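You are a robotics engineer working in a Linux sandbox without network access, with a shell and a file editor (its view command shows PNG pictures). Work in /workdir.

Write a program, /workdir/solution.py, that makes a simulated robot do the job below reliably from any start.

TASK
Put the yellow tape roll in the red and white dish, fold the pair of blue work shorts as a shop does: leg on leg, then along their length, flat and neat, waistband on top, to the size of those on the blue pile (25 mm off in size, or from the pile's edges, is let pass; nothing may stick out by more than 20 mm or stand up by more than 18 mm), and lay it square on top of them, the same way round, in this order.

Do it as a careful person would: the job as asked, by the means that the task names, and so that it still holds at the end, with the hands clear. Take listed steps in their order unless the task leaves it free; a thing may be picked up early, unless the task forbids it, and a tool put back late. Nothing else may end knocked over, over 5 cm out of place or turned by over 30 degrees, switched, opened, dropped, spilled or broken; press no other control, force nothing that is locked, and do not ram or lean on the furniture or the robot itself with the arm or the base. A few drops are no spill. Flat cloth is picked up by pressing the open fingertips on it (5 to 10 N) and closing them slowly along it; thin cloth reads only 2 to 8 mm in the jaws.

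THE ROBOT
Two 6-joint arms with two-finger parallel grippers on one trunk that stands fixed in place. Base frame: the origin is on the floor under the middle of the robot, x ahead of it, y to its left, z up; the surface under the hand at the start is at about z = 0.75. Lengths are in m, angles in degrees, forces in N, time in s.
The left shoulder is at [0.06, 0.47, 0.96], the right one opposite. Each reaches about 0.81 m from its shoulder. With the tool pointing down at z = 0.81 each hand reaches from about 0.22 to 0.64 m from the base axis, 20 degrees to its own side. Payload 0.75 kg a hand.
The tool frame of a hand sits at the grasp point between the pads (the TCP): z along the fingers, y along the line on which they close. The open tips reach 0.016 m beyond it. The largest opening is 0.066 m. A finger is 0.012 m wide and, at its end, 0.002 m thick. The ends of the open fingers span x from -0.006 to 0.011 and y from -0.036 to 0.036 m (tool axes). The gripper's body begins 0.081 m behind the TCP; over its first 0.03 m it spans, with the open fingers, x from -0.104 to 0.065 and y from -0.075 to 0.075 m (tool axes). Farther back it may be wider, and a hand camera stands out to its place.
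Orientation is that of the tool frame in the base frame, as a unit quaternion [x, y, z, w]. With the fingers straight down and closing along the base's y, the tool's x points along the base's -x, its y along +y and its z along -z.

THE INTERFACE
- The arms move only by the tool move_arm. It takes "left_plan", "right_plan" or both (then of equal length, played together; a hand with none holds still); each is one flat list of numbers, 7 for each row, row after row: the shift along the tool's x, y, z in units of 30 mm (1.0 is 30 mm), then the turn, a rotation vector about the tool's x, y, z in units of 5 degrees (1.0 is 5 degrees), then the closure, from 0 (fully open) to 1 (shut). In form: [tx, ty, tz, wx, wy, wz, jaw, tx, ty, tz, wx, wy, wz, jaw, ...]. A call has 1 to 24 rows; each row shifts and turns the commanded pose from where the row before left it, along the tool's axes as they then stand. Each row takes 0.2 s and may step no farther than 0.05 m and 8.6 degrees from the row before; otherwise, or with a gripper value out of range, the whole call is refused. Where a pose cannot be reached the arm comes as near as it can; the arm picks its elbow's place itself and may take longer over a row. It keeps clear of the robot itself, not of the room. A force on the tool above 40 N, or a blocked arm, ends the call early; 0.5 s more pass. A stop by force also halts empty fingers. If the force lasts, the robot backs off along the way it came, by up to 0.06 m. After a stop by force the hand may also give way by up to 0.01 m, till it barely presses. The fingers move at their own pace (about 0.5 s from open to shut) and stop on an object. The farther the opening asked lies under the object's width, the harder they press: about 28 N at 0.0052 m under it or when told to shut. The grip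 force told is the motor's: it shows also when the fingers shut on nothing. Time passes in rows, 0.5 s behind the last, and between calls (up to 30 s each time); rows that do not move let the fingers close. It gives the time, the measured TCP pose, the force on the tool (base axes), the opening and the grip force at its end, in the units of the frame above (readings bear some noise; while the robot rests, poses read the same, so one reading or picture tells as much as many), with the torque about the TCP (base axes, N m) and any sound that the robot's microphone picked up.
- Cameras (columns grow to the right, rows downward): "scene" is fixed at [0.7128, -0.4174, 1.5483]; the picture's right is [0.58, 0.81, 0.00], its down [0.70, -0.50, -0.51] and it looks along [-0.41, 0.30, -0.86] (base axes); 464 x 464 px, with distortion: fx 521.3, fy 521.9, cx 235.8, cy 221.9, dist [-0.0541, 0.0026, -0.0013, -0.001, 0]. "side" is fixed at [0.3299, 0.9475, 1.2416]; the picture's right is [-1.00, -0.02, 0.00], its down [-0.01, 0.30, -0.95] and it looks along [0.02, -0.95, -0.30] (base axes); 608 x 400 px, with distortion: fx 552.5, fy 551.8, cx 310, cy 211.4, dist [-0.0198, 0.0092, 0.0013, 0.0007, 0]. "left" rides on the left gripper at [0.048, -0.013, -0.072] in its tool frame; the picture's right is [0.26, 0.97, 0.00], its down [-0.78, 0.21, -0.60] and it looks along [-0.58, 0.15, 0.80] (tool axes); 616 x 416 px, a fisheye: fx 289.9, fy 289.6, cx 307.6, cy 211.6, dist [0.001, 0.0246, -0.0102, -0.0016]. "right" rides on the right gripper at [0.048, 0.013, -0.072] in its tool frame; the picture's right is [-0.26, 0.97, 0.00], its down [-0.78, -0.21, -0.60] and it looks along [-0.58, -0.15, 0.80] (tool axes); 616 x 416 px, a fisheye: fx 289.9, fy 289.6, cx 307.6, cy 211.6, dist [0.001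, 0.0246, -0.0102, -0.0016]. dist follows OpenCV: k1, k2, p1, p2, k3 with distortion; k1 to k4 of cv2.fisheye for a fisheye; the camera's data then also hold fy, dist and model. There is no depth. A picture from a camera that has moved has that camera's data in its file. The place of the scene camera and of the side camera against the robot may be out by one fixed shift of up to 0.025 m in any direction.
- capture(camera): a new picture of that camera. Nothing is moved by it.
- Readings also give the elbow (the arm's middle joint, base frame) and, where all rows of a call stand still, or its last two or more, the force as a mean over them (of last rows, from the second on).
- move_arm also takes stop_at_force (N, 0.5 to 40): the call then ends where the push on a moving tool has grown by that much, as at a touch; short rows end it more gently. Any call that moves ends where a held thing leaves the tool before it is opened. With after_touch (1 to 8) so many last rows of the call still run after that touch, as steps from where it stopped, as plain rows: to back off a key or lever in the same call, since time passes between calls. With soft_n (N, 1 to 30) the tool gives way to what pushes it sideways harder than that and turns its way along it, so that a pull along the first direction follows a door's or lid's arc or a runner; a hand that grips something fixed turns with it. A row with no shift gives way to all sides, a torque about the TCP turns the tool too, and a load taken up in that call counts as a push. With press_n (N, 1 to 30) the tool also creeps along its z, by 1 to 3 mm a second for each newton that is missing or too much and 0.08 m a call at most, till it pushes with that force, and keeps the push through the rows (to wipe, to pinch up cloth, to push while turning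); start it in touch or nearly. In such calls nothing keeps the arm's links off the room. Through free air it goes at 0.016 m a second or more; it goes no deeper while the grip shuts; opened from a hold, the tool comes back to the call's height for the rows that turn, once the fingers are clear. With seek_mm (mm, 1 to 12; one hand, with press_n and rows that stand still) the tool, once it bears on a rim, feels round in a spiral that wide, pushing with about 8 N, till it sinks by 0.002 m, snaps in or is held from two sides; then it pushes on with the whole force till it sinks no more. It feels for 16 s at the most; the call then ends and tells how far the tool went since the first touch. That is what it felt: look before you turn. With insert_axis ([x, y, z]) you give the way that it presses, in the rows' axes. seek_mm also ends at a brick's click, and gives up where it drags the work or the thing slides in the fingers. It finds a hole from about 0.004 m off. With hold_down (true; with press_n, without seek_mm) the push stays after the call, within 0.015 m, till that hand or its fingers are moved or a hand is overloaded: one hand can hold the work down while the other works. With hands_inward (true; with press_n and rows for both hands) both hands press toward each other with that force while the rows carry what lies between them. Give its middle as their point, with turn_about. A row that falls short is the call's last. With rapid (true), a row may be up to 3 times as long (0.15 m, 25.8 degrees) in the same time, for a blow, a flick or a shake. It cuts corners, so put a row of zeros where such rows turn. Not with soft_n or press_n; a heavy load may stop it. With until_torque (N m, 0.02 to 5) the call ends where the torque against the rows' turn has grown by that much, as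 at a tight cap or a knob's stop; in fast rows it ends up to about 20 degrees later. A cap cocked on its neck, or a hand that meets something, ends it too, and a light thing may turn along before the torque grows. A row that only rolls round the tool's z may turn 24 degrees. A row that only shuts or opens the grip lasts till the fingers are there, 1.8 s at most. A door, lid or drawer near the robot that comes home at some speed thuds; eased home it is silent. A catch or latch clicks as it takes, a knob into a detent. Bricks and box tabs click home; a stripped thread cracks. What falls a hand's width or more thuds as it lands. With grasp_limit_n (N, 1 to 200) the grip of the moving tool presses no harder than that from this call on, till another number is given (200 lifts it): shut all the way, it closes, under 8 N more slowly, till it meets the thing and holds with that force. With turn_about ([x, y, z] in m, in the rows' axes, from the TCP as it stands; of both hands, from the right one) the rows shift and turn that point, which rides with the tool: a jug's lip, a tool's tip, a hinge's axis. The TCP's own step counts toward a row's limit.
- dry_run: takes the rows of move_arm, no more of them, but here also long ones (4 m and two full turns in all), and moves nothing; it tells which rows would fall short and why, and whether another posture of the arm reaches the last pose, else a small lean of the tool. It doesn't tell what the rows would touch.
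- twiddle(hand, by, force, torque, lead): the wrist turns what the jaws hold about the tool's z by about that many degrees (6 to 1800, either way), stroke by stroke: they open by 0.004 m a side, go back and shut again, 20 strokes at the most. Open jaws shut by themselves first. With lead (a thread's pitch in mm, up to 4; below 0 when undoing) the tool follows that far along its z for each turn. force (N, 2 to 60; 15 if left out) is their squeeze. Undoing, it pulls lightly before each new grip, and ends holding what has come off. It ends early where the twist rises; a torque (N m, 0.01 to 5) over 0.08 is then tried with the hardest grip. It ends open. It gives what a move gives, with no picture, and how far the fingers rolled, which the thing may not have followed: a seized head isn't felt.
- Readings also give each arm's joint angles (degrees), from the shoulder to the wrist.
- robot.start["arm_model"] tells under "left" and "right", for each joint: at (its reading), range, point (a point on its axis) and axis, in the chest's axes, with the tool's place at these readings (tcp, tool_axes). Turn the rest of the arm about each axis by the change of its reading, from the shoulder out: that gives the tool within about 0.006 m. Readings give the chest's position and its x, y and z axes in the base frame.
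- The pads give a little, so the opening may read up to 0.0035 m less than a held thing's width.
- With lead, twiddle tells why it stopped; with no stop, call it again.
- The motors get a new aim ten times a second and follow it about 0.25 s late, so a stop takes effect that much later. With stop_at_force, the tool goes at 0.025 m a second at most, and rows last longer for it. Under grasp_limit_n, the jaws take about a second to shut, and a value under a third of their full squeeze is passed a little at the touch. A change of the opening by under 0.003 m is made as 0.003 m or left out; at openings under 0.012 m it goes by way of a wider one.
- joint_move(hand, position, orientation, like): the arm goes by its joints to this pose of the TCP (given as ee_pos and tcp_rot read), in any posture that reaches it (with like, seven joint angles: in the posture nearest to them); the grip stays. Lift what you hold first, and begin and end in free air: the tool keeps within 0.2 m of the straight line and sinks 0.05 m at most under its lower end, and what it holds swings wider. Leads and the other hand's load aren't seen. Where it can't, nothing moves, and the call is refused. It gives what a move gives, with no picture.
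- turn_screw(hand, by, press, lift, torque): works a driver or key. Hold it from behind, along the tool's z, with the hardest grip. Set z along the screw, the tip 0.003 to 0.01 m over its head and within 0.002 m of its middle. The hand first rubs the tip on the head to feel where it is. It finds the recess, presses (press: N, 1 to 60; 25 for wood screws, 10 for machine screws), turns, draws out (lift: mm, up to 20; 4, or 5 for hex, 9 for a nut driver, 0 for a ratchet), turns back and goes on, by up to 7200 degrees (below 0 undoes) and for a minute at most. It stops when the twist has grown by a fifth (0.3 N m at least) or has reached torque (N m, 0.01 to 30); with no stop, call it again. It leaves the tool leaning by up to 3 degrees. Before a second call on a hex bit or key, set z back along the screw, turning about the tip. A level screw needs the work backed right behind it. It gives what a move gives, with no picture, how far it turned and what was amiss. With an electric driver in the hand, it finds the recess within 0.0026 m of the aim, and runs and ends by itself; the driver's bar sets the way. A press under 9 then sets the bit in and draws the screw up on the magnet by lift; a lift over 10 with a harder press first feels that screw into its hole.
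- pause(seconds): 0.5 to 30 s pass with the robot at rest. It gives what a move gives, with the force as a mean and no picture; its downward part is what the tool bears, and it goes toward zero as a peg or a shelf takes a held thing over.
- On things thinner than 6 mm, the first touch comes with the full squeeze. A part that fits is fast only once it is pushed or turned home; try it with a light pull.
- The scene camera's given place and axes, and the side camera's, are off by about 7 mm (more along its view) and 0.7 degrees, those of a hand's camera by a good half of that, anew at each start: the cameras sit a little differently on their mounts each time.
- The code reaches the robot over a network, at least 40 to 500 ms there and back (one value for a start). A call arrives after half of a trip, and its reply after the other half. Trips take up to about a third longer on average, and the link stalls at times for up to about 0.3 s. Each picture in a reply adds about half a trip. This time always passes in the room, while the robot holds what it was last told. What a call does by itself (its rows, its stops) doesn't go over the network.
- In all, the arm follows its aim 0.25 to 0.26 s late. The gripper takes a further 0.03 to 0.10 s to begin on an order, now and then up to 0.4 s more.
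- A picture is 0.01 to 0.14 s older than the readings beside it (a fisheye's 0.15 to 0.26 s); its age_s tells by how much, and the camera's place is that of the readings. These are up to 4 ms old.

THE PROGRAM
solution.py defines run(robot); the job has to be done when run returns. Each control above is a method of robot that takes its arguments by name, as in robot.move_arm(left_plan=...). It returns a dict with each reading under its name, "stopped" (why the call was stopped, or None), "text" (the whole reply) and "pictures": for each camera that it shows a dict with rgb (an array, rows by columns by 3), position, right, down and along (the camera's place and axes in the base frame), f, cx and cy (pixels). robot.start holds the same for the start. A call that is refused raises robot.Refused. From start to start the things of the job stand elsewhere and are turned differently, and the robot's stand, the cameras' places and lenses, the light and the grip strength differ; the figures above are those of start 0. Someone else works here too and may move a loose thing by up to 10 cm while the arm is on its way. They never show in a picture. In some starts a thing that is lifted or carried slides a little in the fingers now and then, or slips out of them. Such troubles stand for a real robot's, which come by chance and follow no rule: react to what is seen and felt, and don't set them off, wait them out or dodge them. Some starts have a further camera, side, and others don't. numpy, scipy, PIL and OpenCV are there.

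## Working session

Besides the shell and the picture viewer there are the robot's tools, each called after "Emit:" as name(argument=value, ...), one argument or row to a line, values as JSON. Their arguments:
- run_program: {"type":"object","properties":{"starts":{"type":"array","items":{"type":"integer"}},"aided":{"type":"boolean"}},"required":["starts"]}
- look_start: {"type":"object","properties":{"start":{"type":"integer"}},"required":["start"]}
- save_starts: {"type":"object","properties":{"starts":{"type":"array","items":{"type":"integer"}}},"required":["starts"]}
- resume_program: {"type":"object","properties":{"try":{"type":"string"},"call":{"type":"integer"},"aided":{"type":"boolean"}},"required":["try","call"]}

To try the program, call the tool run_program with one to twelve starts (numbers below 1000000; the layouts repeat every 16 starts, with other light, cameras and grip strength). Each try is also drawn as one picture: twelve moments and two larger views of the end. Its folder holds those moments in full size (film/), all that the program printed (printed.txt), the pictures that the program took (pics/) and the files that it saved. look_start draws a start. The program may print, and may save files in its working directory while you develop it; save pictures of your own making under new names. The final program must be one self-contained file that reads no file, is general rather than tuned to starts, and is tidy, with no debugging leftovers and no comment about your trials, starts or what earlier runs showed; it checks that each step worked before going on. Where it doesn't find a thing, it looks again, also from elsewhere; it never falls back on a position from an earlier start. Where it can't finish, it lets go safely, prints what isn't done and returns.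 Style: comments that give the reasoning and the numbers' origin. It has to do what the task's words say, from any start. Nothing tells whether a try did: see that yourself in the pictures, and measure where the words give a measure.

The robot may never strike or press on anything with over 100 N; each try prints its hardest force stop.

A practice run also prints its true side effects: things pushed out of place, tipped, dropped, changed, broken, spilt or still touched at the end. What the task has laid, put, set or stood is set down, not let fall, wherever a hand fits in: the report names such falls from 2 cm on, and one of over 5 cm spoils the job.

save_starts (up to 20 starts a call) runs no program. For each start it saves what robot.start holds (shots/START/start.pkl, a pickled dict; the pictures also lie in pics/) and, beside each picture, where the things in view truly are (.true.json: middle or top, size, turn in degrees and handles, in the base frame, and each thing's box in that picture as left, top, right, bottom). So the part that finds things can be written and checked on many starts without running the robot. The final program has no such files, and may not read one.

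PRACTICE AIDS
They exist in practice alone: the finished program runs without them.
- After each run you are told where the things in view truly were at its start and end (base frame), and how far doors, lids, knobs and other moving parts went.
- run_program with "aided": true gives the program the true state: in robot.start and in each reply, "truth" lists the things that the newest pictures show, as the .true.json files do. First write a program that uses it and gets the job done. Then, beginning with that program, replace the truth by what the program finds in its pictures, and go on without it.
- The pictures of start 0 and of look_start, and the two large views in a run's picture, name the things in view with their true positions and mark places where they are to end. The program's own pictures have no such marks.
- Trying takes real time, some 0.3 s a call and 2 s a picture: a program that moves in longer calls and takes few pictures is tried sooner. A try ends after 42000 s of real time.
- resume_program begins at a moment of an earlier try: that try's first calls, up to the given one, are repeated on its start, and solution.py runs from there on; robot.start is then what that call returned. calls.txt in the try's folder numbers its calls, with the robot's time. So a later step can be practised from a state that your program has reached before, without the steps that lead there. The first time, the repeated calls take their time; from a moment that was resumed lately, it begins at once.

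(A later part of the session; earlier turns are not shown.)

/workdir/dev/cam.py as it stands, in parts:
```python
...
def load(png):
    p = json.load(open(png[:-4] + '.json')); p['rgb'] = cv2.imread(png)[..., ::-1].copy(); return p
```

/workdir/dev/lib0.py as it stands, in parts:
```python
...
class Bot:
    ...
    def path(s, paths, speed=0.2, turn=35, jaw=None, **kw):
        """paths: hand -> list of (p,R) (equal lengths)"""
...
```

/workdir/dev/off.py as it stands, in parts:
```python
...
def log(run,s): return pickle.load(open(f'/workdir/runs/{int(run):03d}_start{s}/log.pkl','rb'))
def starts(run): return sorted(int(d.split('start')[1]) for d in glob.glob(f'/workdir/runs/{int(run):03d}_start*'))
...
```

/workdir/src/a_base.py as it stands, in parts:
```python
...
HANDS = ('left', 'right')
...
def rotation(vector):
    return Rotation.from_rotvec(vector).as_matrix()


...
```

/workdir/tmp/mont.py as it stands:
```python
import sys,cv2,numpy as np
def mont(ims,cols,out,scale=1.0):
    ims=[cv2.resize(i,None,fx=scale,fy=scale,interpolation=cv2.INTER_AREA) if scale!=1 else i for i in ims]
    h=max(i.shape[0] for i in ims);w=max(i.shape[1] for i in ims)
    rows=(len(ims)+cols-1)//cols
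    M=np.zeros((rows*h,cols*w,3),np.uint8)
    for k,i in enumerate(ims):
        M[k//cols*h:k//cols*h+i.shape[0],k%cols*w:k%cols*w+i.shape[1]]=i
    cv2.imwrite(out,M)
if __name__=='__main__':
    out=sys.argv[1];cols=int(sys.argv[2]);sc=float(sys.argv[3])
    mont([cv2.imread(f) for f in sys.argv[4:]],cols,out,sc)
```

Emit:
run_program(
  starts=[0,1,2,3,4,5,6,7,8,9,13,14],
  aided=true,
)

```text
start 0: the program ran to its end; ended at 84 s after 79 calls; force stops 0; side effects: none; picture: runs/014_start0/film.png
truly, at the start (base frame, m): yellow tape roll middle [0.468, -0.373, 0.759], turned -129.0 degrees; pocket dish top [0.302, -0.403, 0.758], turned -93.0 degrees; pair of blue work shorts middle [0.461, 0.02, 0.753], its own corners (two of the hem, then the upper outer ends) [[0.223, 0.337, 0.756], [0.223, -0.297, 0.756], [0.703, -0.178, 0.757], [0.702, 0.214, 0.761]], the middle of its top edge [0.703, 0.02, 0.752], 100% lying open; red and white dish middle [0.302, -0.403, 0.767], turned -93.0 degrees
truly, at the end (base frame, m): yellow tape roll middle [0.309, -0.407, 0.767], turned -101.0 degrees; pocket dish top [0.304, -0.403, 0.758], turned -92.0 degrees; pair of blue work shorts middle [0.461, 0.02, 0.753], its own corners (two of the hem, then the upper outer ends) [[0.223, 0.337, 0.756], [0.223, -0.297, 0.756], [0.703, -0.178, 0.757], [0.702, 0.214, 0.761]], the middle of its top edge [0.703, 0.02, 0.752], 100% lying open; red and white dish middle [0.304, -0.403, 0.767], turned -92.0 degrees; folded pair of blue work shorts middle [0.358, 0.531, 0.774], turned -88.0 degrees; folded pair of blue work shorts middle [0.352, 0.524, 0.758], turned -91.0 degrees

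start 1: the program ran to its end; ended at 50 s after 48 calls; force stops 0; side effects: none; picture: runs/014_start1/film.png
truly, at the start (base frame, m): yellow tape roll middle [0.492, -0.317, 0.759], turned -62.0 degrees; pocket dish top [0.304, -0.387, 0.758], turned -103.0 degrees; pair of blue work shorts middle [0.461, 0.02, 0.753], its own corners (two of the hem, then the upper outer ends) [[0.223, 0.337, 0.756], [0.223, -0.297, 0.756], [0.703, -0.178, 0.757], [0.702, 0.215, 0.761]], the middle of its top edge [0.703, 0.02, 0.752], 100% lying open; red and white dish middle [0.304, -0.387, 0.767], turned -103.0 degrees
truly, at the end (base frame, m): yellow tape roll middle [0.311, -0.383, 0.767], turned -51.0 degrees; pocket dish top [0.306, -0.387, 0.758], turned -103.0 degrees; pair of blue work shorts middle [0.461, 0.02, 0.753], its own corners (two of the hem, then the upper outer ends) [[0.223, 0.337, 0.756], [0.223, -0.297, 0.756], [0.703, -0.178, 0.757], [0.702, 0.215, 0.761]], the middle of its top edge [0.703, 0.02, 0.752], 100% lying open; red and white dish middle [0.306, -0.387, 0.767], turned -103.0 degrees; folded pair of blue work shorts middle [0.389, 0.516, 0.774], turned -90.0 degrees; folded pair of blue work shorts middle [0.383, 0.51, 0.758], turned -93.0 degrees

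start 2: the program ran to its end; ended at 52 s after 51 calls; force stops 0; side effects: none; picture: runs/014_start2/film.png
truly, at the start (base frame, m): yellow tape roll middle [0.426, -0.334, 0.759], turned -81.0 degrees; pocket dish top [0.293, -0.393, 0.758], turned -81.0 degrees; pair of blue work shorts middle [0.461, 0.02, 0.753], its own corners (two of the hem, then the upper outer ends) [[0.223, 0.337, 0.756], [0.223, -0.297, 0.756], [0.703, -0.178, 0.757], [0.702, 0.214, 0.761]], the middle of its top edge [0.703, 0.02, 0.752], 100% lying open; red and white dish middle [0.293, -0.393, 0.767], turned -81.0 degrees
truly, at the end (base frame, m): yellow tape roll middle [0.294, -0.396, 0.767], turned -60.0 degrees; pocket dish top [0.293, -0.393, 0.758], turned -81.0 degrees; pair of blue work shorts middle [0.461, 0.02, 0.753], its own corners (two of the hem, then the upper outer ends) [[0.223, 0.337, 0.756], [0.223, -0.297, 0.756], [0.703, -0.178, 0.757], [0.702, 0.214, 0.761]], the middle of its top edge [0.703, 0.02, 0.752], 100% lying open; red and white dish middle [0.293, -0.393, 0.767], turned -81.0 degrees; folded pair of blue work shorts middle [0.372, 0.513, 0.774], turned -86.0 degrees; folded pair of blue work shorts middle [0.367, 0.506, 0.758], turned -88.0 degrees

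start 3: the program ran to its end; ended at 67 s after 50 calls; force stops 0; side effects: none; picture: runs/014_start3/film.png
truly, at the start (base frame, m): yellow tape roll middle [0.533, -0.314, 0.759], turned -88.0 degrees; pocket dish top [0.308, -0.374, 0.758], turned -96.0 degrees; pair of blue work shorts middle [0.461, 0.02, 0.753], its own corners (two of the hem, then the upper outer ends) [[0.223, 0.337, 0.756], [0.223, -0.297, 0.756], [0.703, -0.178, 0.757], [0.702, 0.214, 0.761]], the middle of its top edge [0.703, 0.02, 0.752], 100% lying open; red and white dish middle [0.308, -0.374, 0.767], turned -96.0 degrees
truly, at the end (base frame, m): yellow tape roll middle [0.317, -0.366, 0.767], turned -83.0 degrees; pocket dish top [0.311, -0.373, 0.758], turned -96.0 degrees; pair of blue work shorts middle [0.461, 0.02, 0.753], its own corners (two of the hem, then the upper outer ends) [[0.223, 0.337, 0.756], [0.223, -0.297, 0.756], [0.703, -0.178, 0.757], [0.702, 0.214, 0.761]], the middle of its top edge [0.703, 0.02, 0.752], 100% lying open; red and white dish middle [0.311, -0.373, 0.767], turned -96.0 degrees; folded pair of blue work shorts middle [0.395, 0.512, 0.774], turned -87.0 degrees; folded pair of blue work shorts middle [0.39, 0.506, 0.758], turned -90.0 degrees

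start 4: the program ran to its end; ended at 54 s after 49 calls; force stops 0; side effects: none; picture: runs/014_start4/film.png
truly, at the start (base frame, m): yellow tape roll middle [0.529, -0.353, 0.759], turned -111.0 degrees; pocket dish top [0.298, -0.395, 0.758], turned -80.0 degrees; pair of blue work shorts middle [0.461, 0.02, 0.753], its own corners (two of the hem, then the upper outer ends) [[0.223, 0.337, 0.756], [0.223, -0.297, 0.756], [0.703, -0.178, 0.757], [0.702, 0.215, 0.761]], the middle of its top edge [0.703, 0.02, 0.752], 100% lying open; red and white dish middle [0.298, -0.395, 0.767], turned -80.0 degrees
truly, at the end (base frame, m): yellow tape roll middle [0.307, -0.392, 0.767], turned -89.0 degrees; pocket dish top [0.298, -0.395, 0.758], turned -80.0 degrees; pair of blue work shorts middle [0.461, 0.02, 0.753], its own corners (two of the hem, then the upper outer ends) [[0.223, 0.337, 0.756], [0.223, -0.297, 0.756], [0.703, -0.178, 0.757], [0.702, 0.215, 0.761]], the middle of its top edge [0.703, 0.02, 0.752], 100% lying open; folded pair of blue work shorts middle [0.386, 0.521, 0.774], turned -89.0 degrees; red and white dish middle [0.298, -0.395, 0.767], turned -80.0 degrees; folded pair of blue work shorts middle [0.381, 0.515, 0.758], turned -91.0 degrees

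start 5: the program ran to its end; ended at 54 s after 51 calls; force stops 0; side effects: none; picture: runs/014_start5/film.png
truly, at the start (base frame, m): yellow tape roll middle [0.545, -0.309, 0.759], turned -59.0 degrees; pocket dish top [0.271, -0.401, 0.758], turned -105.0 degrees; pair of blue work shorts middle [0.461, 0.02, 0.753], its own corners (two of the hem, then the upper outer ends) [[0.223, 0.337, 0.756], [0.223, -0.297, 0.756], [0.703, -0.178, 0.757], [0.702, 0.215, 0.761]], the middle of its top edge [0.703, 0.02, 0.752], 100% lying open; red and white dish middle [0.271, -0.401, 0.767], turned -105.0 degrees
truly, at the end (base frame, m): yellow tape roll middle [0.56, -0.304, 0.759], turned -60.0 degrees; pocket dish top [0.271, -0.401, 0.758], turned -105.0 degrees; pair of blue work shorts middle [0.461, 0.02, 0.753], its own corners (two of the hem, then the upper outer ends) [[0.223, 0.337, 0.756], [0.223, -0.297, 0.756], [0.703, -0.178, 0.757], [0.702, 0.215, 0.761]], the middle of its top edge [0.703, 0.02, 0.752], 100% lying open; red and white dish middle [0.271, -0.401, 0.767], turned -105.0 degrees; folded pair of blue work shorts middle [0.364, 0.53, 0.774], turned -84.0 degrees; folded pair of blue work shorts middle [0.359, 0.523, 0.758], turned -86.0 degrees
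    try: body(p)
         ~~~~^^^
  File "solution.py", line 735, in _body
    put_tape_in_dish(arms)
    ~~~~~~~~~~~~~~~~^^^^^^
  File "solution.py", line 662, in put_tape_in_dish
    raise Failed('the tape roll did not get into the dish')
<run_path>.Failed: the tape roll did not get into the dish

start 6: the program ran to its end; ended at 56 s after 53 calls; force stops 0; side effects: none; picture: runs/014_start6/film.png
truly, at the start (base frame, m): yellow tape roll middle [0.515, -0.305, 0.759], turned -96.0 degrees; pocket dish top [0.28, -0.403, 0.758], turned -98.0 degrees; pair of blue work shorts middle [0.461, 0.02, 0.753], its own corners (two of the hem, then the upper outer ends) [[0.223, 0.337, 0.756], [0.223, -0.297, 0.756], [0.703, -0.178, 0.757], [0.702, 0.215, 0.761]], the middle of its top edge [0.703, 0.02, 0.752], 100% lying open; red and white dish middle [0.28, -0.403, 0.767], turned -98.0 degrees
truly, at the end (base frame, m): yellow tape roll middle [0.281, -0.408, 0.767], turned -81.0 degrees; pocket dish top [0.28, -0.403, 0.758], turned -98.0 degrees; pair of blue work shorts middle [0.461, 0.02, 0.753], its own corners (two of the hem, then the upper outer ends) [[0.223, 0.337, 0.756], [0.223, -0.297, 0.756], [0.703, -0.178, 0.757], [0.702, 0.215, 0.761]], the middle of its top edge [0.703, 0.02, 0.752], 100% lying open; red and white dish middle [0.28, -0.403, 0.767], turned -98.0 degrees; folded pair of blue work shorts middle [0.373, 0.54, 0.774], turned -89.0 degrees; folded pair of blue work shorts middle [0.367, 0.533, 0.758], turned -92.0 degrees

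start 7: the program ran to its end; ended at 51 s after 51 calls; force stops 0; side effects: none; picture: runs/014_start7/film.png
truly, at the start (base frame, m): yellow tape roll middle [0.46, -0.39, 0.759], turned -86.0 degrees; pocket dish top [0.28, -0.411, 0.758], turned -102.0 degrees; pair of blue work shorts middle [0.461, 0.02, 0.753], its own corners (two of the hem, then the upper outer ends) [[0.223, 0.337, 0.756], [0.223, -0.297, 0.756], [0.703, -0.178, 0.757], [0.702, 0.214, 0.761]], the middle of its top edge [0.703, 0.02, 0.752], 100% lying open; red and white dish middle [0.28, -0.411, 0.767], turned -102.0 degrees
truly, at the end (base frame, m): yellow tape roll middle [0.287, -0.406, 0.767], turned -74.0 degrees; pocket dish top [0.281, -0.411, 0.758], turned -102.0 degrees; pair of blue work shorts middle [0.461, 0.02, 0.753], its own corners (two of the hem, then the upper outer ends) [[0.223, 0.337, 0.756], [0.223, -0.297, 0.756], [0.703, -0.178, 0.757], [0.702, 0.214, 0.761]], the middle of its top edge [0.703, 0.02, 0.752], 100% lying open; red and white dish middle [0.281, -0.411, 0.767], turned -102.0 degrees; folded pair of blue work shorts middle [0.353, 0.547, 0.774], turned -89.0 degrees; folded pair of blue work shorts middle [0.347, 0.541, 0.758], turned -92.0 degrees

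start 8: the program ran to its end; ended at 57 s after 48 calls; force stops 0; side effects: none; picture: runs/014_start8/film.png
truly, at the start (base frame, m): yellow tape roll middle [0.447, -0.381, 0.759], turned -121.0 degrees; pocket dish top [0.267, -0.413, 0.758], turned -102.0 degrees; pair of blue work shorts middle [0.461, 0.02, 0.753], its own corners (two of the hem, then the upper outer ends) [[0.223, 0.337, 0.756], [0.223, -0.297, 0.756], [0.703, -0.178, 0.757], [0.702, 0.215, 0.761]], the middle of its top edge [0.703, 0.02, 0.752], 100% lying open; red and white dish middle [0.267, -0.413, 0.767], turned -102.0 degrees
truly, at the end (base frame, m): yellow tape roll middle [0.274, -0.413, 0.767], turned -104.0 degrees; pocket dish top [0.269, -0.413, 0.758], turned -102.0 degrees; pair of blue work shorts middle [0.461, 0.02, 0.753], its own corners (two of the hem, then the upper outer ends) [[0.223, 0.337, 0.756], [0.223, -0.297, 0.756], [0.703, -0.178, 0.757], [0.702, 0.215, 0.761]], the middle of its top edge [0.703, 0.02, 0.752], 100% lying open; folded pair of blue work shorts middle [0.421, 0.521, 0.774], turned -91.0 degrees; folded pair of blue work shorts middle [0.416, 0.515, 0.758], turned -94.0 degrees; red and white dish middle [0.269, -0.413, 0.767], turned -102.0 degrees

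start 9: the program ran to its end; ended at 48 s after 47 calls; force stops 0; side effects: none; picture: runs/014_start9/film.png
truly, at the start (base frame, m): yellow tape roll middle [0.459, -0.309, 0.759], turned -74.0 degrees; pocket dish top [0.3, -0.409, 0.758], turned -96.0 degrees; pair of blue work shorts middle [0.461, 0.02, 0.753], its own corners (two of the hem, then the upper outer ends) [[0.223, 0.337, 0.756], [0.223, -0.297, 0.756], [0.703, -0.178, 0.757], [0.702, 0.215, 0.761]], the middle of its top edge [0.703, 0.02, 0.752], 100% lying open; red and white dish middle [0.3, -0.409, 0.767], turned -96.0 degrees
truly, at the end (base frame, m): yellow tape roll middle [0.308, -0.404, 0.767], turned -72.0 degrees; pocket dish top [0.302, -0.408, 0.758], turned -96.0 degrees; pair of blue work shorts middle [0.461, 0.02, 0.753], its own corners (two of the hem, then the upper outer ends) [[0.223, 0.337, 0.756], [0.223, -0.297, 0.756], [0.703, -0.178, 0.757], [0.702, 0.215, 0.761]], the middle of its top edge [0.703, 0.02, 0.752], 100% lying open; red and white dish middle [0.302, -0.408, 0.767], turned -96.0 degrees; folded pair of blue work shorts middle [0.362, 0.539, 0.774], turned -89.0 degrees; folded pair of blue work shorts middle [0.356, 0.532, 0.758], turned -92.0 degrees

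start 13: the program ran to its end; ended at 48 s after 50 calls; force stops 0; side effects: none; picture: runs/014_start13/film.png
truly, at the start (base frame, m): yellow tape roll middle [0.482, -0.406, 0.759], turned -99.0 degrees; pocket dish top [0.315, -0.411, 0.758], turned -88.0 degrees; pair of blue work shorts middle [0.461, 0.02, 0.753], its own corners (two of the hem, then the upper outer ends) [[0.223, 0.337, 0.756], [0.223, -0.297, 0.756], [0.703, -0.178, 0.757], [0.702, 0.215, 0.761]], the middle of its top edge [0.703, 0.02, 0.752], 100% lying open; red and white dish middle [0.315, -0.411, 0.767], turned -88.0 degrees
truly, at the end (base frame, m): yellow tape roll middle [0.309, -0.41, 0.767], turned -91.0 degrees; pocket dish top [0.315, -0.411, 0.758], turned -88.0 degrees; pair of blue work shorts middle [0.461, 0.02, 0.753], its own corners (two of the hem, then the upper outer ends) [[0.223, 0.337, 0.756], [0.223, -0.297, 0.756], [0.703, -0.178, 0.757], [0.702, 0.215, 0.761]], the middle of its top edge [0.703, 0.02, 0.752], 100% lying open; red and white dish middle [0.315, -0.411, 0.767], turned -88.0 degrees; folded pair of blue work shorts middle [0.385, 0.527, 0.774], turned -88.0 degrees; folded pair of blue work shorts middle [0.38, 0.521, 0.758], turned -91.0 degrees

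start 14: the program ran to its end; ended at 57 s after 54 calls; force stops 0; side effects: none; picture: runs/014_start14/film.png
truly, at the start (base frame, m): yellow tape roll middle [0.553, -0.302, 0.759], turned -74.0 degrees; pocket dish top [0.286, -0.391, 0.758], turned -97.0 degrees; pair of blue work shorts middle [0.461, 0.02, 0.753], its own corners (two of the hem, then the upper outer ends) [[0.223, 0.337, 0.756], [0.223, -0.297, 0.756], [0.703, -0.178, 0.757], [0.702, 0.215, 0.761]], the middle of its top edge [0.703, 0.02, 0.752], 100% lying open; red and white dish middle [0.286, -0.391, 0.767], turned -97.0 degrees
truly, at the end (base frame, m): yellow tape roll middle [0.282, -0.398, 0.767], turned -62.0 degrees; pocket dish top [0.286, -0.391, 0.758], turned -97.0 degrees; pair of blue work shorts middle [0.461, 0.02, 0.753], its own corners (two of the hem, then the upper outer ends) [[0.223, 0.337, 0.756], [0.223, -0.297, 0.756], [0.703, -0.178, 0.757], [0.702, 0.215, 0.761]], the middle of its top edge [0.703, 0.02, 0.752], 100% lying open; folded pair of blue work shorts middle [0.489, 0.53, 0.774], turned -84.0 degrees; folded pair of blue work shorts middle [0.485, 0.524, 0.758], turned -87.0 degrees; red and white dish middle [0.286, -0.391, 0.767], turned -97.0 degrees
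```

```bash
cd /workdir; cut -c1-190 runs/014_start5/dbg.txt | grep -v "cap " | head -70
```

```text
  1 t=3.1(6) survey:563 move L n=11 p=[0.383 0.452 1.089] d=[  3   2 -11] F=[-2 -1 -6] w=0.0660 g=0  
  1 t=3.1(6) survey:563 move R n=11 p=[ 0.381 -0.359  1.093] d=[ 1  1 -8] F=[-1 -1 -6] w=0.0660 g=0  
    fit SHORTS guess [0.23 0.06] 0.0 -> [0.217 0.018] -0.4 seen 1.50 left w=[-4.3  3.   5.3] dp=[ 0. -2.  0.] right w=[-2.9 -1.1 -0.7] dp=[-0.  2. -0.]
    fit SHORTS guess [0.217 0.018] -0.4 -> [0.217 0.018] -0.4 seen 0.51 scene w=[-0.  -0.2 -0.2] dp=[  1. -10.  -1.]
    find yellow tape roll right [ 0.538 -0.314] err [-7. -5.]
    find red and white dish right [ 0.262 -0.408] err [-9. -7.]
  7 t=7.5(22) pick_tape:611 move R n=8 p=[ 0.564 -0.313  0.872] d=[ 2  1 12] F=[1 1 4] w=0.0360 g=0  
    find yellow tape roll right [ 0.544 -0.318] err [-1. -9.]
  9 t=9.2(27) pick_tape:611 move R n=3 p=[ 0.571 -0.317  0.816] d=[3 1 6] F=[1 0 4] w=0.0360 g=0  
    find yellow tape roll right [ 0.544 -0.32 ] err [ -1. -11.]
 11 t=10.7(31) pick_tape:616 settle R n=1 p=[ 0.568 -0.32   0.799] d=[ 0  0 -1] F=[-2  0  3] w=0.0360 g=0  
 12 t=12.8(38) pick_tape:617 move R n=2 p=[ 0.572 -0.319  0.786] d=[ 4  1 14] F=[5 2 2] w=0.0362 g=1 stop_at_force=15 STOP stopped in row 2 (right hand): the force on the tool changed by as 
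 13 t=14.7(43) put_tape_in_dish:656 move R n=6 p=[ 0.426 -0.359  0.945] d=[ 2  2 -5] F=[10  2  0] w=0.0360 g=0  
    find red and white dish right [ 0.262 -0.402] err [-9. -1.]
    find yellow tape roll right [ 0.548 -0.32 ] err [  1. -12.]
 16 t=17.3(52) pick_tape:611 move R n=5 p=[ 0.569 -0.319  0.869] d=[-3  1  9] F=[-15  -4  -1] w=0.0360 g=0  
    find yellow tape roll right [ 0.548 -0.318] err [  1. -10.]
 18 t=19.0(57) pick_tape:611 move R n=3 p=[ 0.575 -0.318  0.82 ] d=[3 0 9] F=[2 1 4] w=0.0360 g=0  
    find yellow tape roll right [ 0.548 -0.32 ] err [  1. -12.]
 20 t=20.2(61) pick_tape:616 settle R n=1 p=[ 0.571 -0.319  0.801] d=[-1  1  1] F=[2 1 3] w=0.0360 g=0  
 21 t=22.4(68) pick_tape:617 move R n=2 p=[ 0.575 -0.319  0.786] d=[ 3  1 14] F=[7 2 2] w=0.0362 g=0 stop_at_force=15 STOP stopped in row 2 (right hand): the force on the tool changed by as 
 22 t=24.4(74) put_tape_in_dish:656 move R n=6 p=[ 0.433 -0.359  0.945] d=[ 4  2 -5] F=[ 9  2 -1] w=0.0360 g=0  
    find red and white dish right [ 0.262 -0.404] err [-9. -3.]
    find yellow tape roll right [ 0.55  -0.318] err [  1. -11.]
 25 t=26.9(83) pick_tape:611 move R n=5 p=[ 0.571 -0.32   0.868] d=[-3 -2  8] F=[-14  -4  -2] w=0.0360 g=0  
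    find yellow tape roll right [ 0.55  -0.318] err [  1. -11.]
 27 t=28.6(90) pick_tape:611 move R n=3 p=[ 0.575 -0.319  0.818] d=[ 1 -1  8] F=[-2 -1  3] w=0.0360 g=0  
    find yellow tape roll right [ 0.55  -0.318] err [  1. -11.]
 29 t=29.8(94) pick_tape:616 settle R n=1 p=[ 0.573 -0.319  0.8  ] d=[-1 -1  0] F=[-5 -3  4] w=0.0360 g=0  
 30 t=32.1(102) pick_tape:617 move R n=2 p=[ 0.578 -0.317  0.786] d=[ 3  1 14] F=[8 2 3] w=0.0362 g=1 stop_at_force=15 STOP stopped in row 2 (right hand): the force on the tool changed by as
 31 t=34.0(108) put_tape_in_dish:656 move R n=6 p=[ 0.432 -0.359  0.946] d=[ 2  2 -4] F=[10  2 -1] w=0.0360 g=0  
    find red and white dish right [ 0.262 -0.402] err [-9. -1.]
    find yellow tape roll right [ 0.556 -0.318] err [  1. -13.]
 34 t=36.5(117) pick_tape:611 move R n=5 p=[ 0.578 -0.317  0.865] d=[-2  1  5] F=[-16  -4   0] w=0.0360 g=0  
    find yellow tape roll right [ 0.556 -0.316] err [  1. -11.]
 36 t=38.2(122) pick_tape:611 move R n=3 p=[ 0.582 -0.316  0.818] d=[2 0 8] F=[ 2 -1  3] w=0.0360 g=0  
    find yellow tape roll right [ 0.556 -0.316] err [  1. -11.]
 38 t=39.5(126) pick_tape:616 settle R n=1 p=[ 0.581 -0.317  0.801] d=[ 0 -1  1] F=[3 0 4] w=0.0360 g=0  
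 39 t=41.6(132) pick_tape:617 move R n=2 p=[ 0.584 -0.316  0.786] d=[ 4  0 14] F=[7 2 2] w=0.0362 g=1 stop_at_force=15 STOP stopped in row 2 (right hand): the force on the tool changed by as
 40 t=43.6(137) put_tape_in_dish:656 move R n=6 p=[ 0.437 -0.359  0.945] d=[ 4  1 -5] F=[ 9  4 -1] w=0.0360 g=0  
    find red and white dish right [ 0.262 -0.404] err [-9. -3.]
    find yellow tape roll right [ 0.558 -0.316] err [  1. -11.]
 43 t=46.1(145) pick_tape:611 move R n=5 p=[ 0.58  -0.318  0.87 ] d=[-2 -2 10] F=[-16  -4   0] w=0.0360 g=0  
    find yellow tape roll right [ 0.558 -0.314] err [ 1. -9.]
 45 t=47.8(150) pick_tape:611 move R n=3 p=[ 0.584 -0.314  0.819] d=[2 0 9] F=[3 0 4] w=0.0360 g=0  
    find yellow tape roll right [ 0.558 -0.316] err [  1. -11.]
 47 t=49.1(154) pick_tape:616 settle R n=1 p=[ 0.581 -0.315  0.8  ] d=[-1  1  0] F=[4 1 4] w=0.0360 g=0  
 48 t=51.2(160) pick_tape:617 move R n=2 p=[ 0.583 -0.315  0.786] d=[ 1  1 14] F=[-1  0  3] w=0.0362 g=0 stop_at_force=15 STOP stopped in row 2 (right hand): the force on the tool changed by
 49 t=53.1(165) put_tape_in_dish:656 move R n=6 p=[ 0.439 -0.356  0.945] d=[ 5  4 -5] F=[10  4 -1] w=0.0360 g=0  
    find red and white dish right [ 0.262 -0.404] err [-9. -3.]
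    find yellow tape roll right [ 0.56  -0.316] err [  0. -12.]
Traceback (most recent call last):
  File "solution.py", line 728, in run
    try: body(p)
         ~~~~^^^
  File "solution.py", line 735, in _body
    put_tape_in_dish(arms)
    ~~~~~~~~~~~~~~~~^^^^^^
  File "solution.py", line 662, in put_tape_in_dish
    raise Failed('the tape roll did not get into the dish')
<run_path>.Failed: the tape roll did not get into the dish
```

```bash
cd /workdir; cut -c1-190 runs/014_start0/dbg.txt | grep -v "cap " | head -120
```

```text
  1 t=2.8(6) survey:563 move L n=11 p=[0.381 0.453 1.089] d=[  1   3 -11] F=[ 1  0 -6] w=0.0659 g=0  
  1 t=2.8(6) survey:563 move R n=11 p=[ 0.379 -0.361  1.1  ] d=[-2 -1  0] F=[-8 -4 -7] w=0.0659 g=0  
    fit SHORTS guess [0.23 0.03] 0.0 -> [0.218 0.022] -0.1 seen 1.69 left w=[-2.7  0.8 -1.5] dp=[ 0. -3.  0.] right w=[-0.   0.8  2. ] dp=[ 0.  3. -1.]
    fit SHORTS guess [0.218 0.022] -0.1 -> [0.218 0.022] -0.1 seen 1.97 scene w=[-0.2 -0.1  0.1] dp=[-1.  2.  5.]
    find yellow tape roll right [ 0.464 -0.374] err [-4. -1.]
    find red and white dish right [ 0.296 -0.402] err [-6.  1.]
  7 t=6.3(21) pick_tape:611 move R n=7 p=[ 0.49  -0.372  0.867] d=[2 2 7] F=[3 0 4] w=0.0360 g=0  
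    find yellow tape roll right [ 0.466 -0.376] err [-2. -3.]
  9 t=7.8(26) pick_tape:611 move R n=3 p=[ 0.492 -0.373  0.812] d=[2 3 2] F=[2 1 4] w=0.0360 g=0  
    find yellow tape roll right [ 0.468 -0.378] err [-0. -5.]
 11 t=8.9(30) pick_tape:616 settle R n=1 p=[ 0.492 -0.379  0.8  ] d=[ 0 -1  0] F=[3 1 4] w=0.0360 g=0  
 12 t=10.7(34) pick_tape:617 move R n=2 p=[ 0.492 -0.379  0.772] d=[ 0 -1  0] F=[1 0 3] w=0.0360 g=0 stop_at_force=15 
 13 t=11.7(37) pick_tape:620 shut R n=1 p=[ 0.492 -0.379  0.771] d=[ 0 -1 -1] F=[4 2 7] w=0.0137 g=29  
 14 t=12.9(42) set_tape_down:633 move R n=3 p=[ 0.483 -0.381  0.797] d=[ -8  -2 -21] F=[-2  0 -7] w=0.0137 g=28  
 15 t=13.9(45) set_tape_down:634 settle R n=1 p=[ 0.491 -0.38   0.818] d=[-1 -1  0] F=[-2  0 -6] w=0.0137 g=28  
    find red and white dish right [ 0.398 -0.332] err [96. 71.]
 17 t=15.3(51) set_tape_down:641 move R n=3 p=[ 0.429 -0.332  0.823] d=[7 0 5] F=[10  4 -4] w=0.0137 g=28  
    find red and white dish right [ 0.49  -0.366] err [188.  37.]
 19 t=17.0(59) set_tape_down:641 move R n=4 p=[ 0.515 -0.366  0.833] d=[ 1  0 15] F=[-11  -3   1] w=0.0137 g=28  
    find red and white dish right None 
    find red and white dish scene None 
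 22 t=18.9(68) locate:600 move R n=4 p=[ 0.512 -0.395  0.97 ] d=[ -2   1 -10] F=[-1  0 -6] w=0.0137 g=28  
    find red and white dish right [ 0.45  -0.304] err [148.  99.]
 24 t=21.2(78) set_tape_down:641 move R n=7 p=[ 0.481 -0.305  0.834] d=[ 7 -1 16] F=[2 1 4] w=0.0137 g=28  
    find red and white dish right [ 0.536 -0.352] err [234.  51.]
 26 t=22.8(85) set_tape_down:641 move R n=4 p=[ 0.56  -0.351  0.824] d=[0 1 6] F=[-13  -4   1] w=0.0137 g=28  
 27 t=23.8(89) set_tape_down:643 move R n=2 p=[ 0.563 -0.35   0.798] d=[3 2 7] F=[2 1 3] w=0.0137 g=28  
 28 t=25.3(95) set_tape_down:644 move R n=1 p=[ 0.564 -0.35   0.777] d=[4 2 7] F=[3 0 2] w=0.0137 g=28 stop_at_force=10 
 29 t=26.8(99) set_tape_down:645 grip R n=1 p=[ 0.564 -0.35   0.776] d=[3 1 4] F=[-1  0  0] w=0.0256 g=0  
 30 t=28.9(104) put_tape_in_dish:656 move R n=7 p=[ 0.408 -0.388  0.944] d=[ 4  1 -6] F=[10  2 -1] w=0.0256 g=0  
    find red and white dish right [ 0.292 -0.402] err [-10.   1.]
    find yellow tape roll right [ 0.534 -0.358] err [-4. -4.]
 33 t=31.0(111) pick_tape:611 move R n=5 p=[ 0.555 -0.357  0.864] d=[-3  1  4] F=[-13  -2   0] w=0.0356 g=0  
    find yellow tape roll right [ 0.536 -0.356] err [-2. -2.]
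 35 t=32.4(115) pick_tape:611 move R n=3 p=[ 0.562 -0.355  0.816] d=[2 1 6] F=[-1  0  4] w=0.0356 g=0  
    find yellow tape roll right [ 0.538 -0.358] err [ 0. -4.]
 37 t=33.5(119) pick_tape:616 settle R n=1 p=[ 0.562 -0.357  0.801] d=[0 1 1] F=[4 2 3] w=0.0356 g=0  
 38 t=35.3(122) pick_tape:617 move R n=2 p=[ 0.561 -0.359  0.771] d=[-1 -1 -1] F=[-2  0  4] w=0.0356 g=0 stop_at_force=15 
 39 t=36.3(125) pick_tape:620 shut R n=1 p=[ 0.561 -0.359  0.771] d=[-1  0 -1] F=[-6 -1  5] w=0.0133 g=28  
 40 t=37.5(129) set_tape_down:633 move R n=3 p=[ 0.552 -0.361  0.792] d=[ -8  -2 -26] F=[-2 -1 -5] w=0.0133 g=28  
 41 t=38.4(132) set_tape_down:634 settle R n=1 p=[ 0.56  -0.359  0.818] d=[-1 -1  0] F=[-2  0 -6] w=0.0133 g=28  
    find red and white dish right None 
    find red and white dish scene None 
 44 t=41.1(141) locate:600 move R n=8 p=[ 0.321 -0.431  0.988] d=[5 1 8] F=[10  2  1] w=0.0133 g=28  
    find red and white dish right [ 0.264 -0.332] err [-38.  71.]
 46 t=43.4(150) set_tape_down:641 move R n=7 p=[ 0.292 -0.331  0.83 ] d=[ 4  1 12] F=[1 1 4] w=0.0133 g=28  
    find red and white dish right [ 0.304 -0.404] err [ 2. -1.]
 48 t=44.9(156) set_tape_down:641 move R n=3 p=[ 0.327 -0.403  0.822] d=[-1  1  4] F=[-7 -2  0] w=0.0133 g=28  
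    find red and white dish right [ 0.3   -0.404] err [-2. -1.]
 50 t=46.1(162) set_tape_down:643 move R n=2 p=[ 0.33  -0.404  0.797] d=[6 0 6] F=[3 1 5] w=0.0133 g=27  
 51 t=48.0(168) set_tape_down:644 move R n=1 p=[ 0.331 -0.404  0.779] d=[7 0 8] F=[-3 -1  5] w=0.0133 g=28 stop_at_force=10 STOP stopped in row 1 (right hand): the force on the tool changed 
 52 t=49.3(173) set_tape_down:645 grip R n=1 p=[ 0.331 -0.404  0.779] d=[0 0 0] F=[-2 -1  2] w=0.0259 g=0  
 53 t=51.2(178) put_tape_in_dish:656 move R n=6 p=[ 0.434 -0.38   0.95 ] d=[-3  1  0] F=[-10  -1  -2] w=0.0263 g=0  
    find red and white dish right [ 0.3 -0.4] err [-4.  3.]
    find yellow tape roll right [ 0.302 -0.406] err [-7.  1.]
 56 t=53.3(185) survey:563 move L n=5 p=[0.419 0.225 1.104] d=[-1  5  4] F=[-12   7  -7] w=0.0659 g=0  
 56 t=53.3(185) survey:563 move R n=5 p=[ 0.42  -0.221  1.098] d=[ 0 -1 -2] F=[-11  -7  -8] w=0.0659 g=0  
    fit SHORTS guess [0.231 0.025] -6.0 -> [0.224 0.014] -0.3 seen 1.73 left w=[-2.1  1.7 -1.7] dp=[-1.  1. -1.] right w=[-0.4  0.3  1.4] dp=[ 1. -1. -1.]
    fit SHORTS guess [0.224 0.014] -0.3 -> [0.224 0.015] -0.3 seen 1.81 scene w=[-0.4 -0.2 -0. ] dp=[ 3. -4.  7.]
 60 t=58.5(200) _body:745 move L n=18 p=[0.671 0.336 0.803] d=[-2 -2  4] F=[-8  0  3] w=0.0659 g=0  
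 61 t=59.3(202) _body:746 settle L n=1 p=[0.673 0.337 0.798] d=[ 0  0 -2] F=[-14   1   4] w=0.0659 g=0  
 62 t=60.3(204) _body:747 move L n=1 p=[0.676 0.34  0.787] d=[4 2 3] F=[-3  0  3] w=0.0659 g=0  
nominal contact [0.673 0.338 0.785]
 63 t=62.0(208) _body:749 press L n=5 p=[0.676 0.34  0.781] d=[ 3  2 -3] F=[-21   3  14] w=0.0659 g=0 press_n=8 insert_axis=[0.   0.67 0.74] 
 64 t=63.2(210) _body:749 press L n=3 p=[0.676 0.34  0.782] d=[ 3  2 -3] F=[-20   2  11] w=0.0659 g=0 press_n=8 insert_axis=[0.   0.67 0.74] 
 65 t=65.0(214) _body:752 move L n=5 p=[0.678 0.337 0.782] d=[ 5 22  0] F=[-4 11 11] w=0.0659 g=0 press_n=8 insert_axis=[0.   0.67 0.74] 
 66 t=67.2(219) _body:752 move L n=8 p=[0.673 0.29  0.782] d=[ 0 -2  0] F=[-9  6  6] w=0.0659 g=0 press_n=8 insert_axis=[0.   0.67 0.74] 
 67 t=68.5(221) _body:753 shut L n=1 p=[0.666 0.271 0.776] d=[ -7 -18  -6] F=[-9  1  3] w=0.0000 g=22  
 68 t=69.3(223) _body:754 move L n=1 p=[0.655 0.255 0.794] d=[-11 -17 -31] F=[14 -3 -6] w=0.0000 g=22  
 69 t=71.0(226) _body:755 grip L n=1 p=[0.654 0.254 0.794] d=[ -8 -11 -19] F=[-9  2  1] w=0.0659 g=0  
 70 t=72.4(229) _body:745 move L n=4 p=[0.671 0.325 0.809] d=[ -2 -13   9] F=[2 0 3] w=0.0659 g=0  
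 71 t=73.4(231) _body:746 settle L n=1 p=[0.673 0.336 0.799] d=[ 0 -1 -1] F=[-1 -1  4] w=0.0659 g=0  
 72 t=74.2(233) _body:747 move L n=1 p=[0.672 0.338 0.782] d=[-1  0 -3] F=[-6  0  4] w=0.0659 g=0  
nominal contact [0.673 0.338 0.785]
 73 t=75.9(236) _body:749 press L n=5 p=[0.672 0.338 0.781] d=[ 0  0 -3] F=[-16   2  10] w=0.0659 g=0 press_n=4 insert_axis=[0.   0.67 0.74] 
 74 t=77.3(239) _body:752 move L n=4 p=[0.675 0.33  0.782] d=[ 2 16  0] F=[-12   8   8] w=0.0659 g=0 press_n=4 insert_axis=[0.   0.67 0.74] 
 75 t=79.4(244) _body:752 move L n=7 p=[0.672 0.288 0.782] d=[-1 -3  0] F=[-11   5   5] w=0.0659 g=0 press_n=4 insert_axis=[0.   0.67 0.74] 
 76 t=80.6(246) _body:753 shut L n=1 p=[0.669 0.278 0.78 ] d=[ -3 -11  -2] F=[-10   1   4] w=0.0000 g=22  
 77 t=81.7(248) _body:754 move L n=2 p=[0.662 0.269 0.8  ] d=[ -7  -9 -30] F=[10 -1 -5] w=0.0000 g=22  
 78 t=83.3(251) _body:755 grip L n=1 p=[0.662 0.269 0.801] d=[ -4  -5 -17] F=[-2  0 -1] w=0.0655 g=0  
 79 t=84.4(254) _body:756 move L n=2 p=[0.658 0.265 0.881] d=[ -4  -4 -20] F=[ 1  0 -5] w=0.0655 g=0  
```

```bash
cd /workdir; cat > tmp/t2.py <<'E'
exec(open('/workdir/dev/off.py').read())
np.set_printoptions(precision=3,suppress=True,linewidth=200)
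S=pickle.load(open('shots/0/start.pkl','rb')); print(S['arm_model']['left']); print([k for k in S])
E
python tmp/t2.py
```

```text
{'at': [58.48, 50.26, 0.0, 30.32, 0.12, 100.29, 58.35], 'range': [[-175.0, 175.0], [-104.0, 70.0], [0.0, 0.0], [2.0, 178.0], [-175.0, 175.0], [-105.0, 126.0], [-175.0, 175.0]], 'point': [[0.06, 0.47, -0.0481], [0.06, 0.47, 0.0], [0.06, 0.47, 0.0], [0.2005, 0.2409, 0.146], [0.3037, 0.0727, 0.1787], [0.3553, -0.0114, 0.1951], [0.3542, -0.0101, 0.0904]], 'axis': [[0.0, 0.0, -1.0], [0.8524, 0.5229, 0.0], [0.0, 0.0, 0.0], [0.8524, 0.5229, 0.0], [-0.5158, 0.8409, -0.1637], [0.8526, 0.5226, -0.002], [0.0097, -0.0119, 0.9999]], 'slides': [False, False, False, False, False, False, False], 'tcp': [0.3534, -0.009, -0.0046], 'tool_axes': [[-1.0, 0.0016, 0.0089], [0.0017, 0.9999, 0.0119], [-0.0089, 0.0119, -0.9999]]}
['stopped', 'text', 't', 'left_ee_pos', 'left_tcp_rot', 'left_contact_force', 'left_torque', 'left_gripper_width', 'left_grip_force', 'left_joint angles', 'left_elbow', 'right_ee_pos', 'right_tcp_rot', 'right_contact_force', 'right_torque', 'right_gripper_width', 'right_grip_force', 'right_joint angles', 'right_elbow', 'chest position', 'chest axes', 'pictures', 'arm_model']
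```

```bash
cd /workdir; cat tmp/tg.py; ls runs/014_start5/pics | head -40
```

```text
# usage: tg.py out cols scale run starts cam tag [tag..]   montage of captures by tag from log.pkl
import sys,glob,cv2,pickle,numpy as np
sys.path.insert(0,'tmp')
from mont import mont
out,cols,scale,run,starts,cams=sys.argv[1:7]; tags=sys.argv[7:]
ims=[]
for s in (range(16) if starts=='all' else starts.split(',')):
    g=sorted(glob.glob(f'runs/{int(run):03d}_start{s}'))
    if not g: continue
    try: L=pickle.load(open(g[0]+'/log.pkl','rb'))
    except Exception as e: print(s,e); continue
    for tag in tags:
      for cam in cams.split(','):
        hit=[e for e in L if e[0]==f'cap {cam} {tag}']
        if not hit: continue
        im=cv2.cvtColor(np.asarray(hit[-1][1]['pictures'][cam]['rgb']),cv2.COLOR_RGB2BGR).copy()
        cv2.putText(im,f'{s} {tag}',(5,25),0,0.8,(0,255,255),2); ims.append(im)
mont(ims,int(cols),out,float(scale))
000_left.json
000_left.png
000_right.json
000_right.png
000_scene.json
000_scene.png
000_side.json
000_side.png
002_left.json
002_left.png
003_right.json
003_right.png
004_scene.json
004_scene.png
005_right.json
005_right.png
006_right.json
006_right.png
008_right.json
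008_right.png
010_right.json
010_right.png
016_right.json
016_right.png
017_right.json
017_right.png
019_right.json
019_right.png
021_right.json
021_right.png
026_right.json
026_right.png
027_right.json
027_right.png
030_right.json
030_right.png
032_right.json
032_right.png
037_right.json
037_right.png
```

```bash
cd /workdir; cat > tmp/t2.py <<'E'
exec(open('/workdir/dev/off.py').read())
np.set_printoptions(precision=3,suppress=True,linewidth=200)
import matplotlib; matplotlib.use('Agg'); import matplotlib.pyplot as plt
E
python tmp/t2.py 2>&1 | tail -1
cat > tmp/t2.py <<'E'
exec(open('/workdir/dev/off.py').read())
np.set_printoptions(precision=3,suppress=True,linewidth=200)
def jac(model,q):
    R=np.eye(3); t=np.array([0,0,0.96]); ax=[]; pt=[]
    for at,p,a,qq in zip(model['at'],model['point'],model['axis'],q):
        if not any(a): continue
        a=R@a; p=R@p+t; ax.append(a); pt.append(p)
        T=rotation(a*np.radians(qq-at)); R=T@R; t=p+T@(t-p)
    tcp=R@model['tcp']+t
    return np.array([np.r_[np.cross(a,tcp-p),a] for a,p in zip(ax,pt)]).T,tcp
for s in starts(13):
    M=pickle.load(open(f'shots/{s}/start.pkl','rb'))['arm_model']; L=log(13,s)
    for h in HANDS:
        D=[];TT=[]
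        for e in L:
            if e[0]!='move': continue
            r=e[1]; p,R=e[2][h]; J,tcp=jac(M[h],r[h+'_joint angles'])
            Rm=Rotation.from_quat(r[h+'_tcp_rot']).as_matrix()
            d=np.r_[p-r[h+'_ee_pos'],Rotation.from_matrix(R@Rm.T).as_rotvec()]
            if np.linalg.norm(d[:3])>0.04: continue
            D.append(np.degrees(np.linalg.solve(J,d))); TT.append(J.T@np.r_[r[h+'_contact_force'],r[h+'_torque']])
        D=np.array(D);TT=np.array(TT)
        out=[]
        for j in range(6):
            A=np.c_[TT[:,j],np.ones(len(D))]; c=np.linalg.lstsq(A,D[:,j],rcond=None)[0]
            out.append('%.2f/%.2f(%.2f|%.2f) f%.2f'%(c[0],c[1],np.std(D[:,j]-A@c),D[:,j].std(),np.ptp(TT[:,j])/2))
        print(s,h[0],len(D),*out)
print(np.c_[D,TT])
E
python tmp/t2.py
```

```text
ModuleNotFoundError: No module named 'matplotlib'
0 l 16 -0.48/0.67(0.44|0.46) f0.65 0.27/-0.10(0.74|0.78) f1.64 -0.12/-0.42(0.29|0.44) f4.18 -0.40/-0.89(0.34|0.35) f0.28 0.03/0.05(0.24|0.24) f2.99 -10.01/0.65(0.50|0.59) f0.06
0 r 16 -0.30/-0.19(0.16|0.17) f0.35 0.02/-0.48(0.84|0.84) f1.82 -0.11/0.20(0.51|0.59) f4.59 -0.83/0.35(0.33|0.35) f0.22 -0.01/-0.14(0.46|0.46) f3.40 -6.46/-0.26(0.32|0.40) f0.07
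1 l 16 -0.64/0.73(0.46|0.49) f0.54 0.32/-0.00(0.76|0.81) f1.72 -0.22/-0.57(0.49|0.74) f3.79 -1.52/-0.89(0.38|0.41) f0.17 0.10/0.27(0.37|0.40) f2.76 -4.65/0.78(0.61|0.63) f0.06
1 r 16 0.01/-0.09(0.17|0.17) f0.44 0.04/-0.52(0.90|0.90) f2.62 -0.14/0.53(1.15|1.23) f4.91 -0.76/0.32(0.28|0.30) f0.39 0.05/-0.47(0.68|0.69) f3.54 -6.62/-0.06(0.39|0.45) f0.07
2 l 16 -0.78/0.74(0.49|0.52) f0.54 0.25/-0.06(0.73|0.77) f1.73 -0.13/-0.29(0.38|0.55) f4.77 0.75/-0.92(0.42|0.43) f0.25 0.03/-0.01(0.25|0.26) f3.47 -3.55/0.75(0.61|0.62) f0.04
2 r 16 -0.15/0.03(0.12|0.13) f0.89 -0.09/-0.36(0.91|0.92) f2.29 -0.06/0.20(0.67|0.70) f5.12 -1.32/0.01(0.26|0.32) f0.20 -0.04/-0.19(0.50|0.51) f3.77 -7.46/0.07(0.45|0.49) f0.05
3 l 16 0.37/0.64(0.43|0.44) f0.34 0.24/-0.08(0.70|0.75) f1.86 -0.14/-0.38(0.32|0.51) f4.73 -2.04/-1.01(0.40|0.44) f0.16 0.04/0.03(0.23|0.24) f3.30 -5.00/0.48(0.58|0.59) f0.05
3 r 16 -0.01/-0.06(0.14|0.14) f0.65 -0.03/-0.19(0.84|0.84) f2.47 -0.09/0.24(0.32|0.42) f4.69 -1.55/0.16(0.25|0.31) f0.27 -0.04/-0.31(0.19|0.21) f3.69 -4.72/-0.09(0.37|0.39) f0.03
5 l 16 -0.60/0.69(0.51|0.54) f0.59 0.47/-0.26(0.62|0.78) f2.19 -0.13/-0.35(0.39|0.55) f5.09 -0.48/-0.90(0.40|0.40) f0.33 0.02/0.08(0.31|0.31) f3.38 -9.69/0.70(0.67|0.73) f0.05
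5 r 16 -0.19/-0.14(0.17|0.18) f0.52 -0.08/-0.43(0.86|0.86) f2.22 -0.09/0.19(0.52|0.56) f4.37 -1.13/0.28(0.37|0.41) f0.24 -0.03/-0.23(0.39|0.39) f3.22 -11.45/-0.16(0.37|0.47) f0.04
6 l 16 -0.11/0.61(0.40|0.40) f0.40 0.45/-0.42(0.51|0.72) f1.93 -0.14/-0.17(0.32|0.57) f5.08 -0.16/-0.89(0.38|0.38) f0.34 0.04/-0.06(0.24|0.26) f3.53 -9.56/0.60(0.43|0.51) f0.06
6 r 16 0.02/-0.05(0.17|0.17) f0.51 0.11/-0.42(1.00|1.01) f1.59 -0.11/0.32(0.52|0.62) f5.02 -1.72/0.28(0.25|0.34) f0.24 0.05/-0.36(0.47|0.48) f3.78 -6.91/-0.11(0.37|0.44) f0.05
9 l 16 -0.23/0.74(0.55|0.55) f0.52 0.35/-0.21(0.63|0.71) f1.69 -0.12/-0.50(0.57|0.68) f4.54 -0.44/-0.95(0.44|0.44) f0.26 0.01/0.16(0.31|0.32) f3.37 -1.51/0.77(0.69|0.69) f0.05
9 r 16 -0.23/-0.02(0.17|0.21) f1.10 -0.08/-0.23(0.97|0.98) f1.70 -0.11/0.11(0.68|0.74) f4.00 0.22/0.19(0.34|0.34) f0.26 0.04/-0.21(0.42|0.43) f3.13 -9.26/-0.06(0.36|0.45) f0.05
12 l 16 -0.32/0.80(0.50|0.52) f0.87 0.30/-0.21(0.76|0.82) f1.74 -0.14/-0.41(0.36|0.58) f4.82 -0.36/-0.95(0.42|0.43) f0.28 0.04/0.06(0.27|0.29) f3.47 -1.97/0.72(0.73|0.73) f0.04
12 r 16 -0.07/-0.00(0.12|0.12) f1.33 -0.12/-0.28(0.96|0.97) f1.74 -0.04/0.29(0.71|0.72) f4.99 -0.52/0.19(0.27|0.28) f0.32 -0.05/-0.26(0.47|0.48) f3.71 -5.50/-0.08(0.40|0.43) f0.05
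13 l 16 -0.64/0.81(0.50|0.52) f0.34 0.25/0.00(0.70|0.74) f1.60 -0.15/-0.47(0.32|0.50) f3.81 0.70/-1.04(0.35|0.35) f0.14 0.06/0.09(0.22|0.25) f2.77 -7.43/0.75(0.57|0.61) f0.05
13 r 16 -0.10/-0.12(0.14|0.15) f0.68 -0.09/-0.38(0.86|0.87) f1.79 -0.09/0.29(0.53|0.57) f4.31 -0.83/0.22(0.25|0.28) f0.30 -0.01/-0.37(0.42|0.42) f3.17 -3.26/-0.00(0.32|0.34) f0.07
14 l 16 0.09/0.66(0.48|0.49) f0.72 0.27/-0.39(0.65|0.72) f2.29 -0.11/-0.05(0.48|0.60) f4.95 0.02/-0.89(0.37|0.37) f0.35 -0.01/-0.17(0.37|0.37) f3.51 -13.75/0.68(0.62|0.72) f0.04
14 r 16 -0.25/-0.03(0.16|0.17) f0.41 -0.05/-0.41(0.80|0.80) f2.84 -0.11/0.39(0.62|0.69) f4.67 -0.92/0.07(0.34|0.37) f0.28 0.05/-0.41(0.35|0.36) f3.42 -9.50/-0.11(0.40|0.47) f0.04
[[ 0.026 -0.121 -0.372 -0.065  0.084 -0.143  0.224  1.17   2.716  0.062  0.836  0.02 ]
 [ 0.055 -0.189 -0.067 -0.046 -0.213  0.622  0.196  0.276  0.713  0.069  0.347 -0.05 ]
 [-0.037 -0.194 -0.004 -0.062 -0.21   0.281 -0.272  0.257 -0.365 -0.161 -0.345  0.03 ]
 [-0.239  0.634 -0.212 -0.209 -0.531 -0.584  0.284 -0.217  1.286  0.194  1.232  0.02 ]
 [-0.017  0.374 -0.168 -0.348 -0.115  0.546  0.233 -0.003  0.97   0.002  0.69  -0.05 ]
 [ 0.251  0.279 -0.03  -0.    -0.249 -0.397 -0.46   1.845  4.276 -0.204  2.484  0.029]
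 [ 0.071 -0.049  0.351  0.028 -0.19   0.258 -0.198 -1.12  -1.636 -0.105 -0.698 -0.02 ]
 [-0.092 -0.044  0.344 -0.    -0.3    0.247  0.05  -1.143 -2.171 -0.06  -1.053 -0.021]
 [-0.06  -0.857  0.647  0.137 -0.473 -0.738 -0.074  0.005 -2.717 -0.005 -1.885  0.021]
 [-0.086 -0.836  0.582  0.145 -0.467  0.041 -0.405 -0.293 -2.546 -0.232 -1.546 -0.021]
 [-0.137 -0.224  0.424  0.077 -0.478 -0.291  0.055  2.839  5.141 -0.054  3.735  0.024]
 [-0.079 -0.394  0.667 -0.127 -0.465  0.065 -0.305 -2.063 -2.561 -0.054 -1.411  0.003]
 [ 0.29  -1.752  0.48   0.045 -0.318  0.731 -0.14  -0.719 -4.142 -0.186 -2.839 -0.03 ]
 [ 0.222  0.253 -0.338  0.326 -0.072 -0.345  0.152  2.604  5.192  0.108  3.991  0.012]
 [-0.367 -2.493  0.841  1.21  -0.938 -0.724  0.362  3.612  2.608 -0.369  0.738 -0.007]
 [-0.14  -1.227  2.602  0.765 -1.497 -0.665 -0.173 -1.72  -2.161  0.108 -1.829 -0.036]]
```

```bash
cd /workdir; python - <<'E'
import sys,cv2
sys.path.insert(0,'tmp')
from mont import mont
ims=[cv2.imread(f) for f in ['runs/014_start5/pics/010_right.png','runs/014_start5/pics/005_right.png']]
import glob
fs=sorted(glob.glob('runs/014_start0/pics/*right.png')); print([f[-13:] for f in fs])
ims+=[cv2.imread(f) for f in fs[5:9]]
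mont(ims,2,'tmp/a.png',1.0)
E
```

```text
['000_right.png', '003_right.png', '005_right.png', '006_right.png', '008_right.png', '010_right.png', '017_right.png', '020_right.png', '022_right.png', '025_right.png', '027_right.png', '035_right.png', '036_right.png', '038_right.png', '040_right.png', '047_right.png', '050_right.png', '052_right.png', '055_right.png', '061_right.png', '062_right.png', '065_right.png']
```

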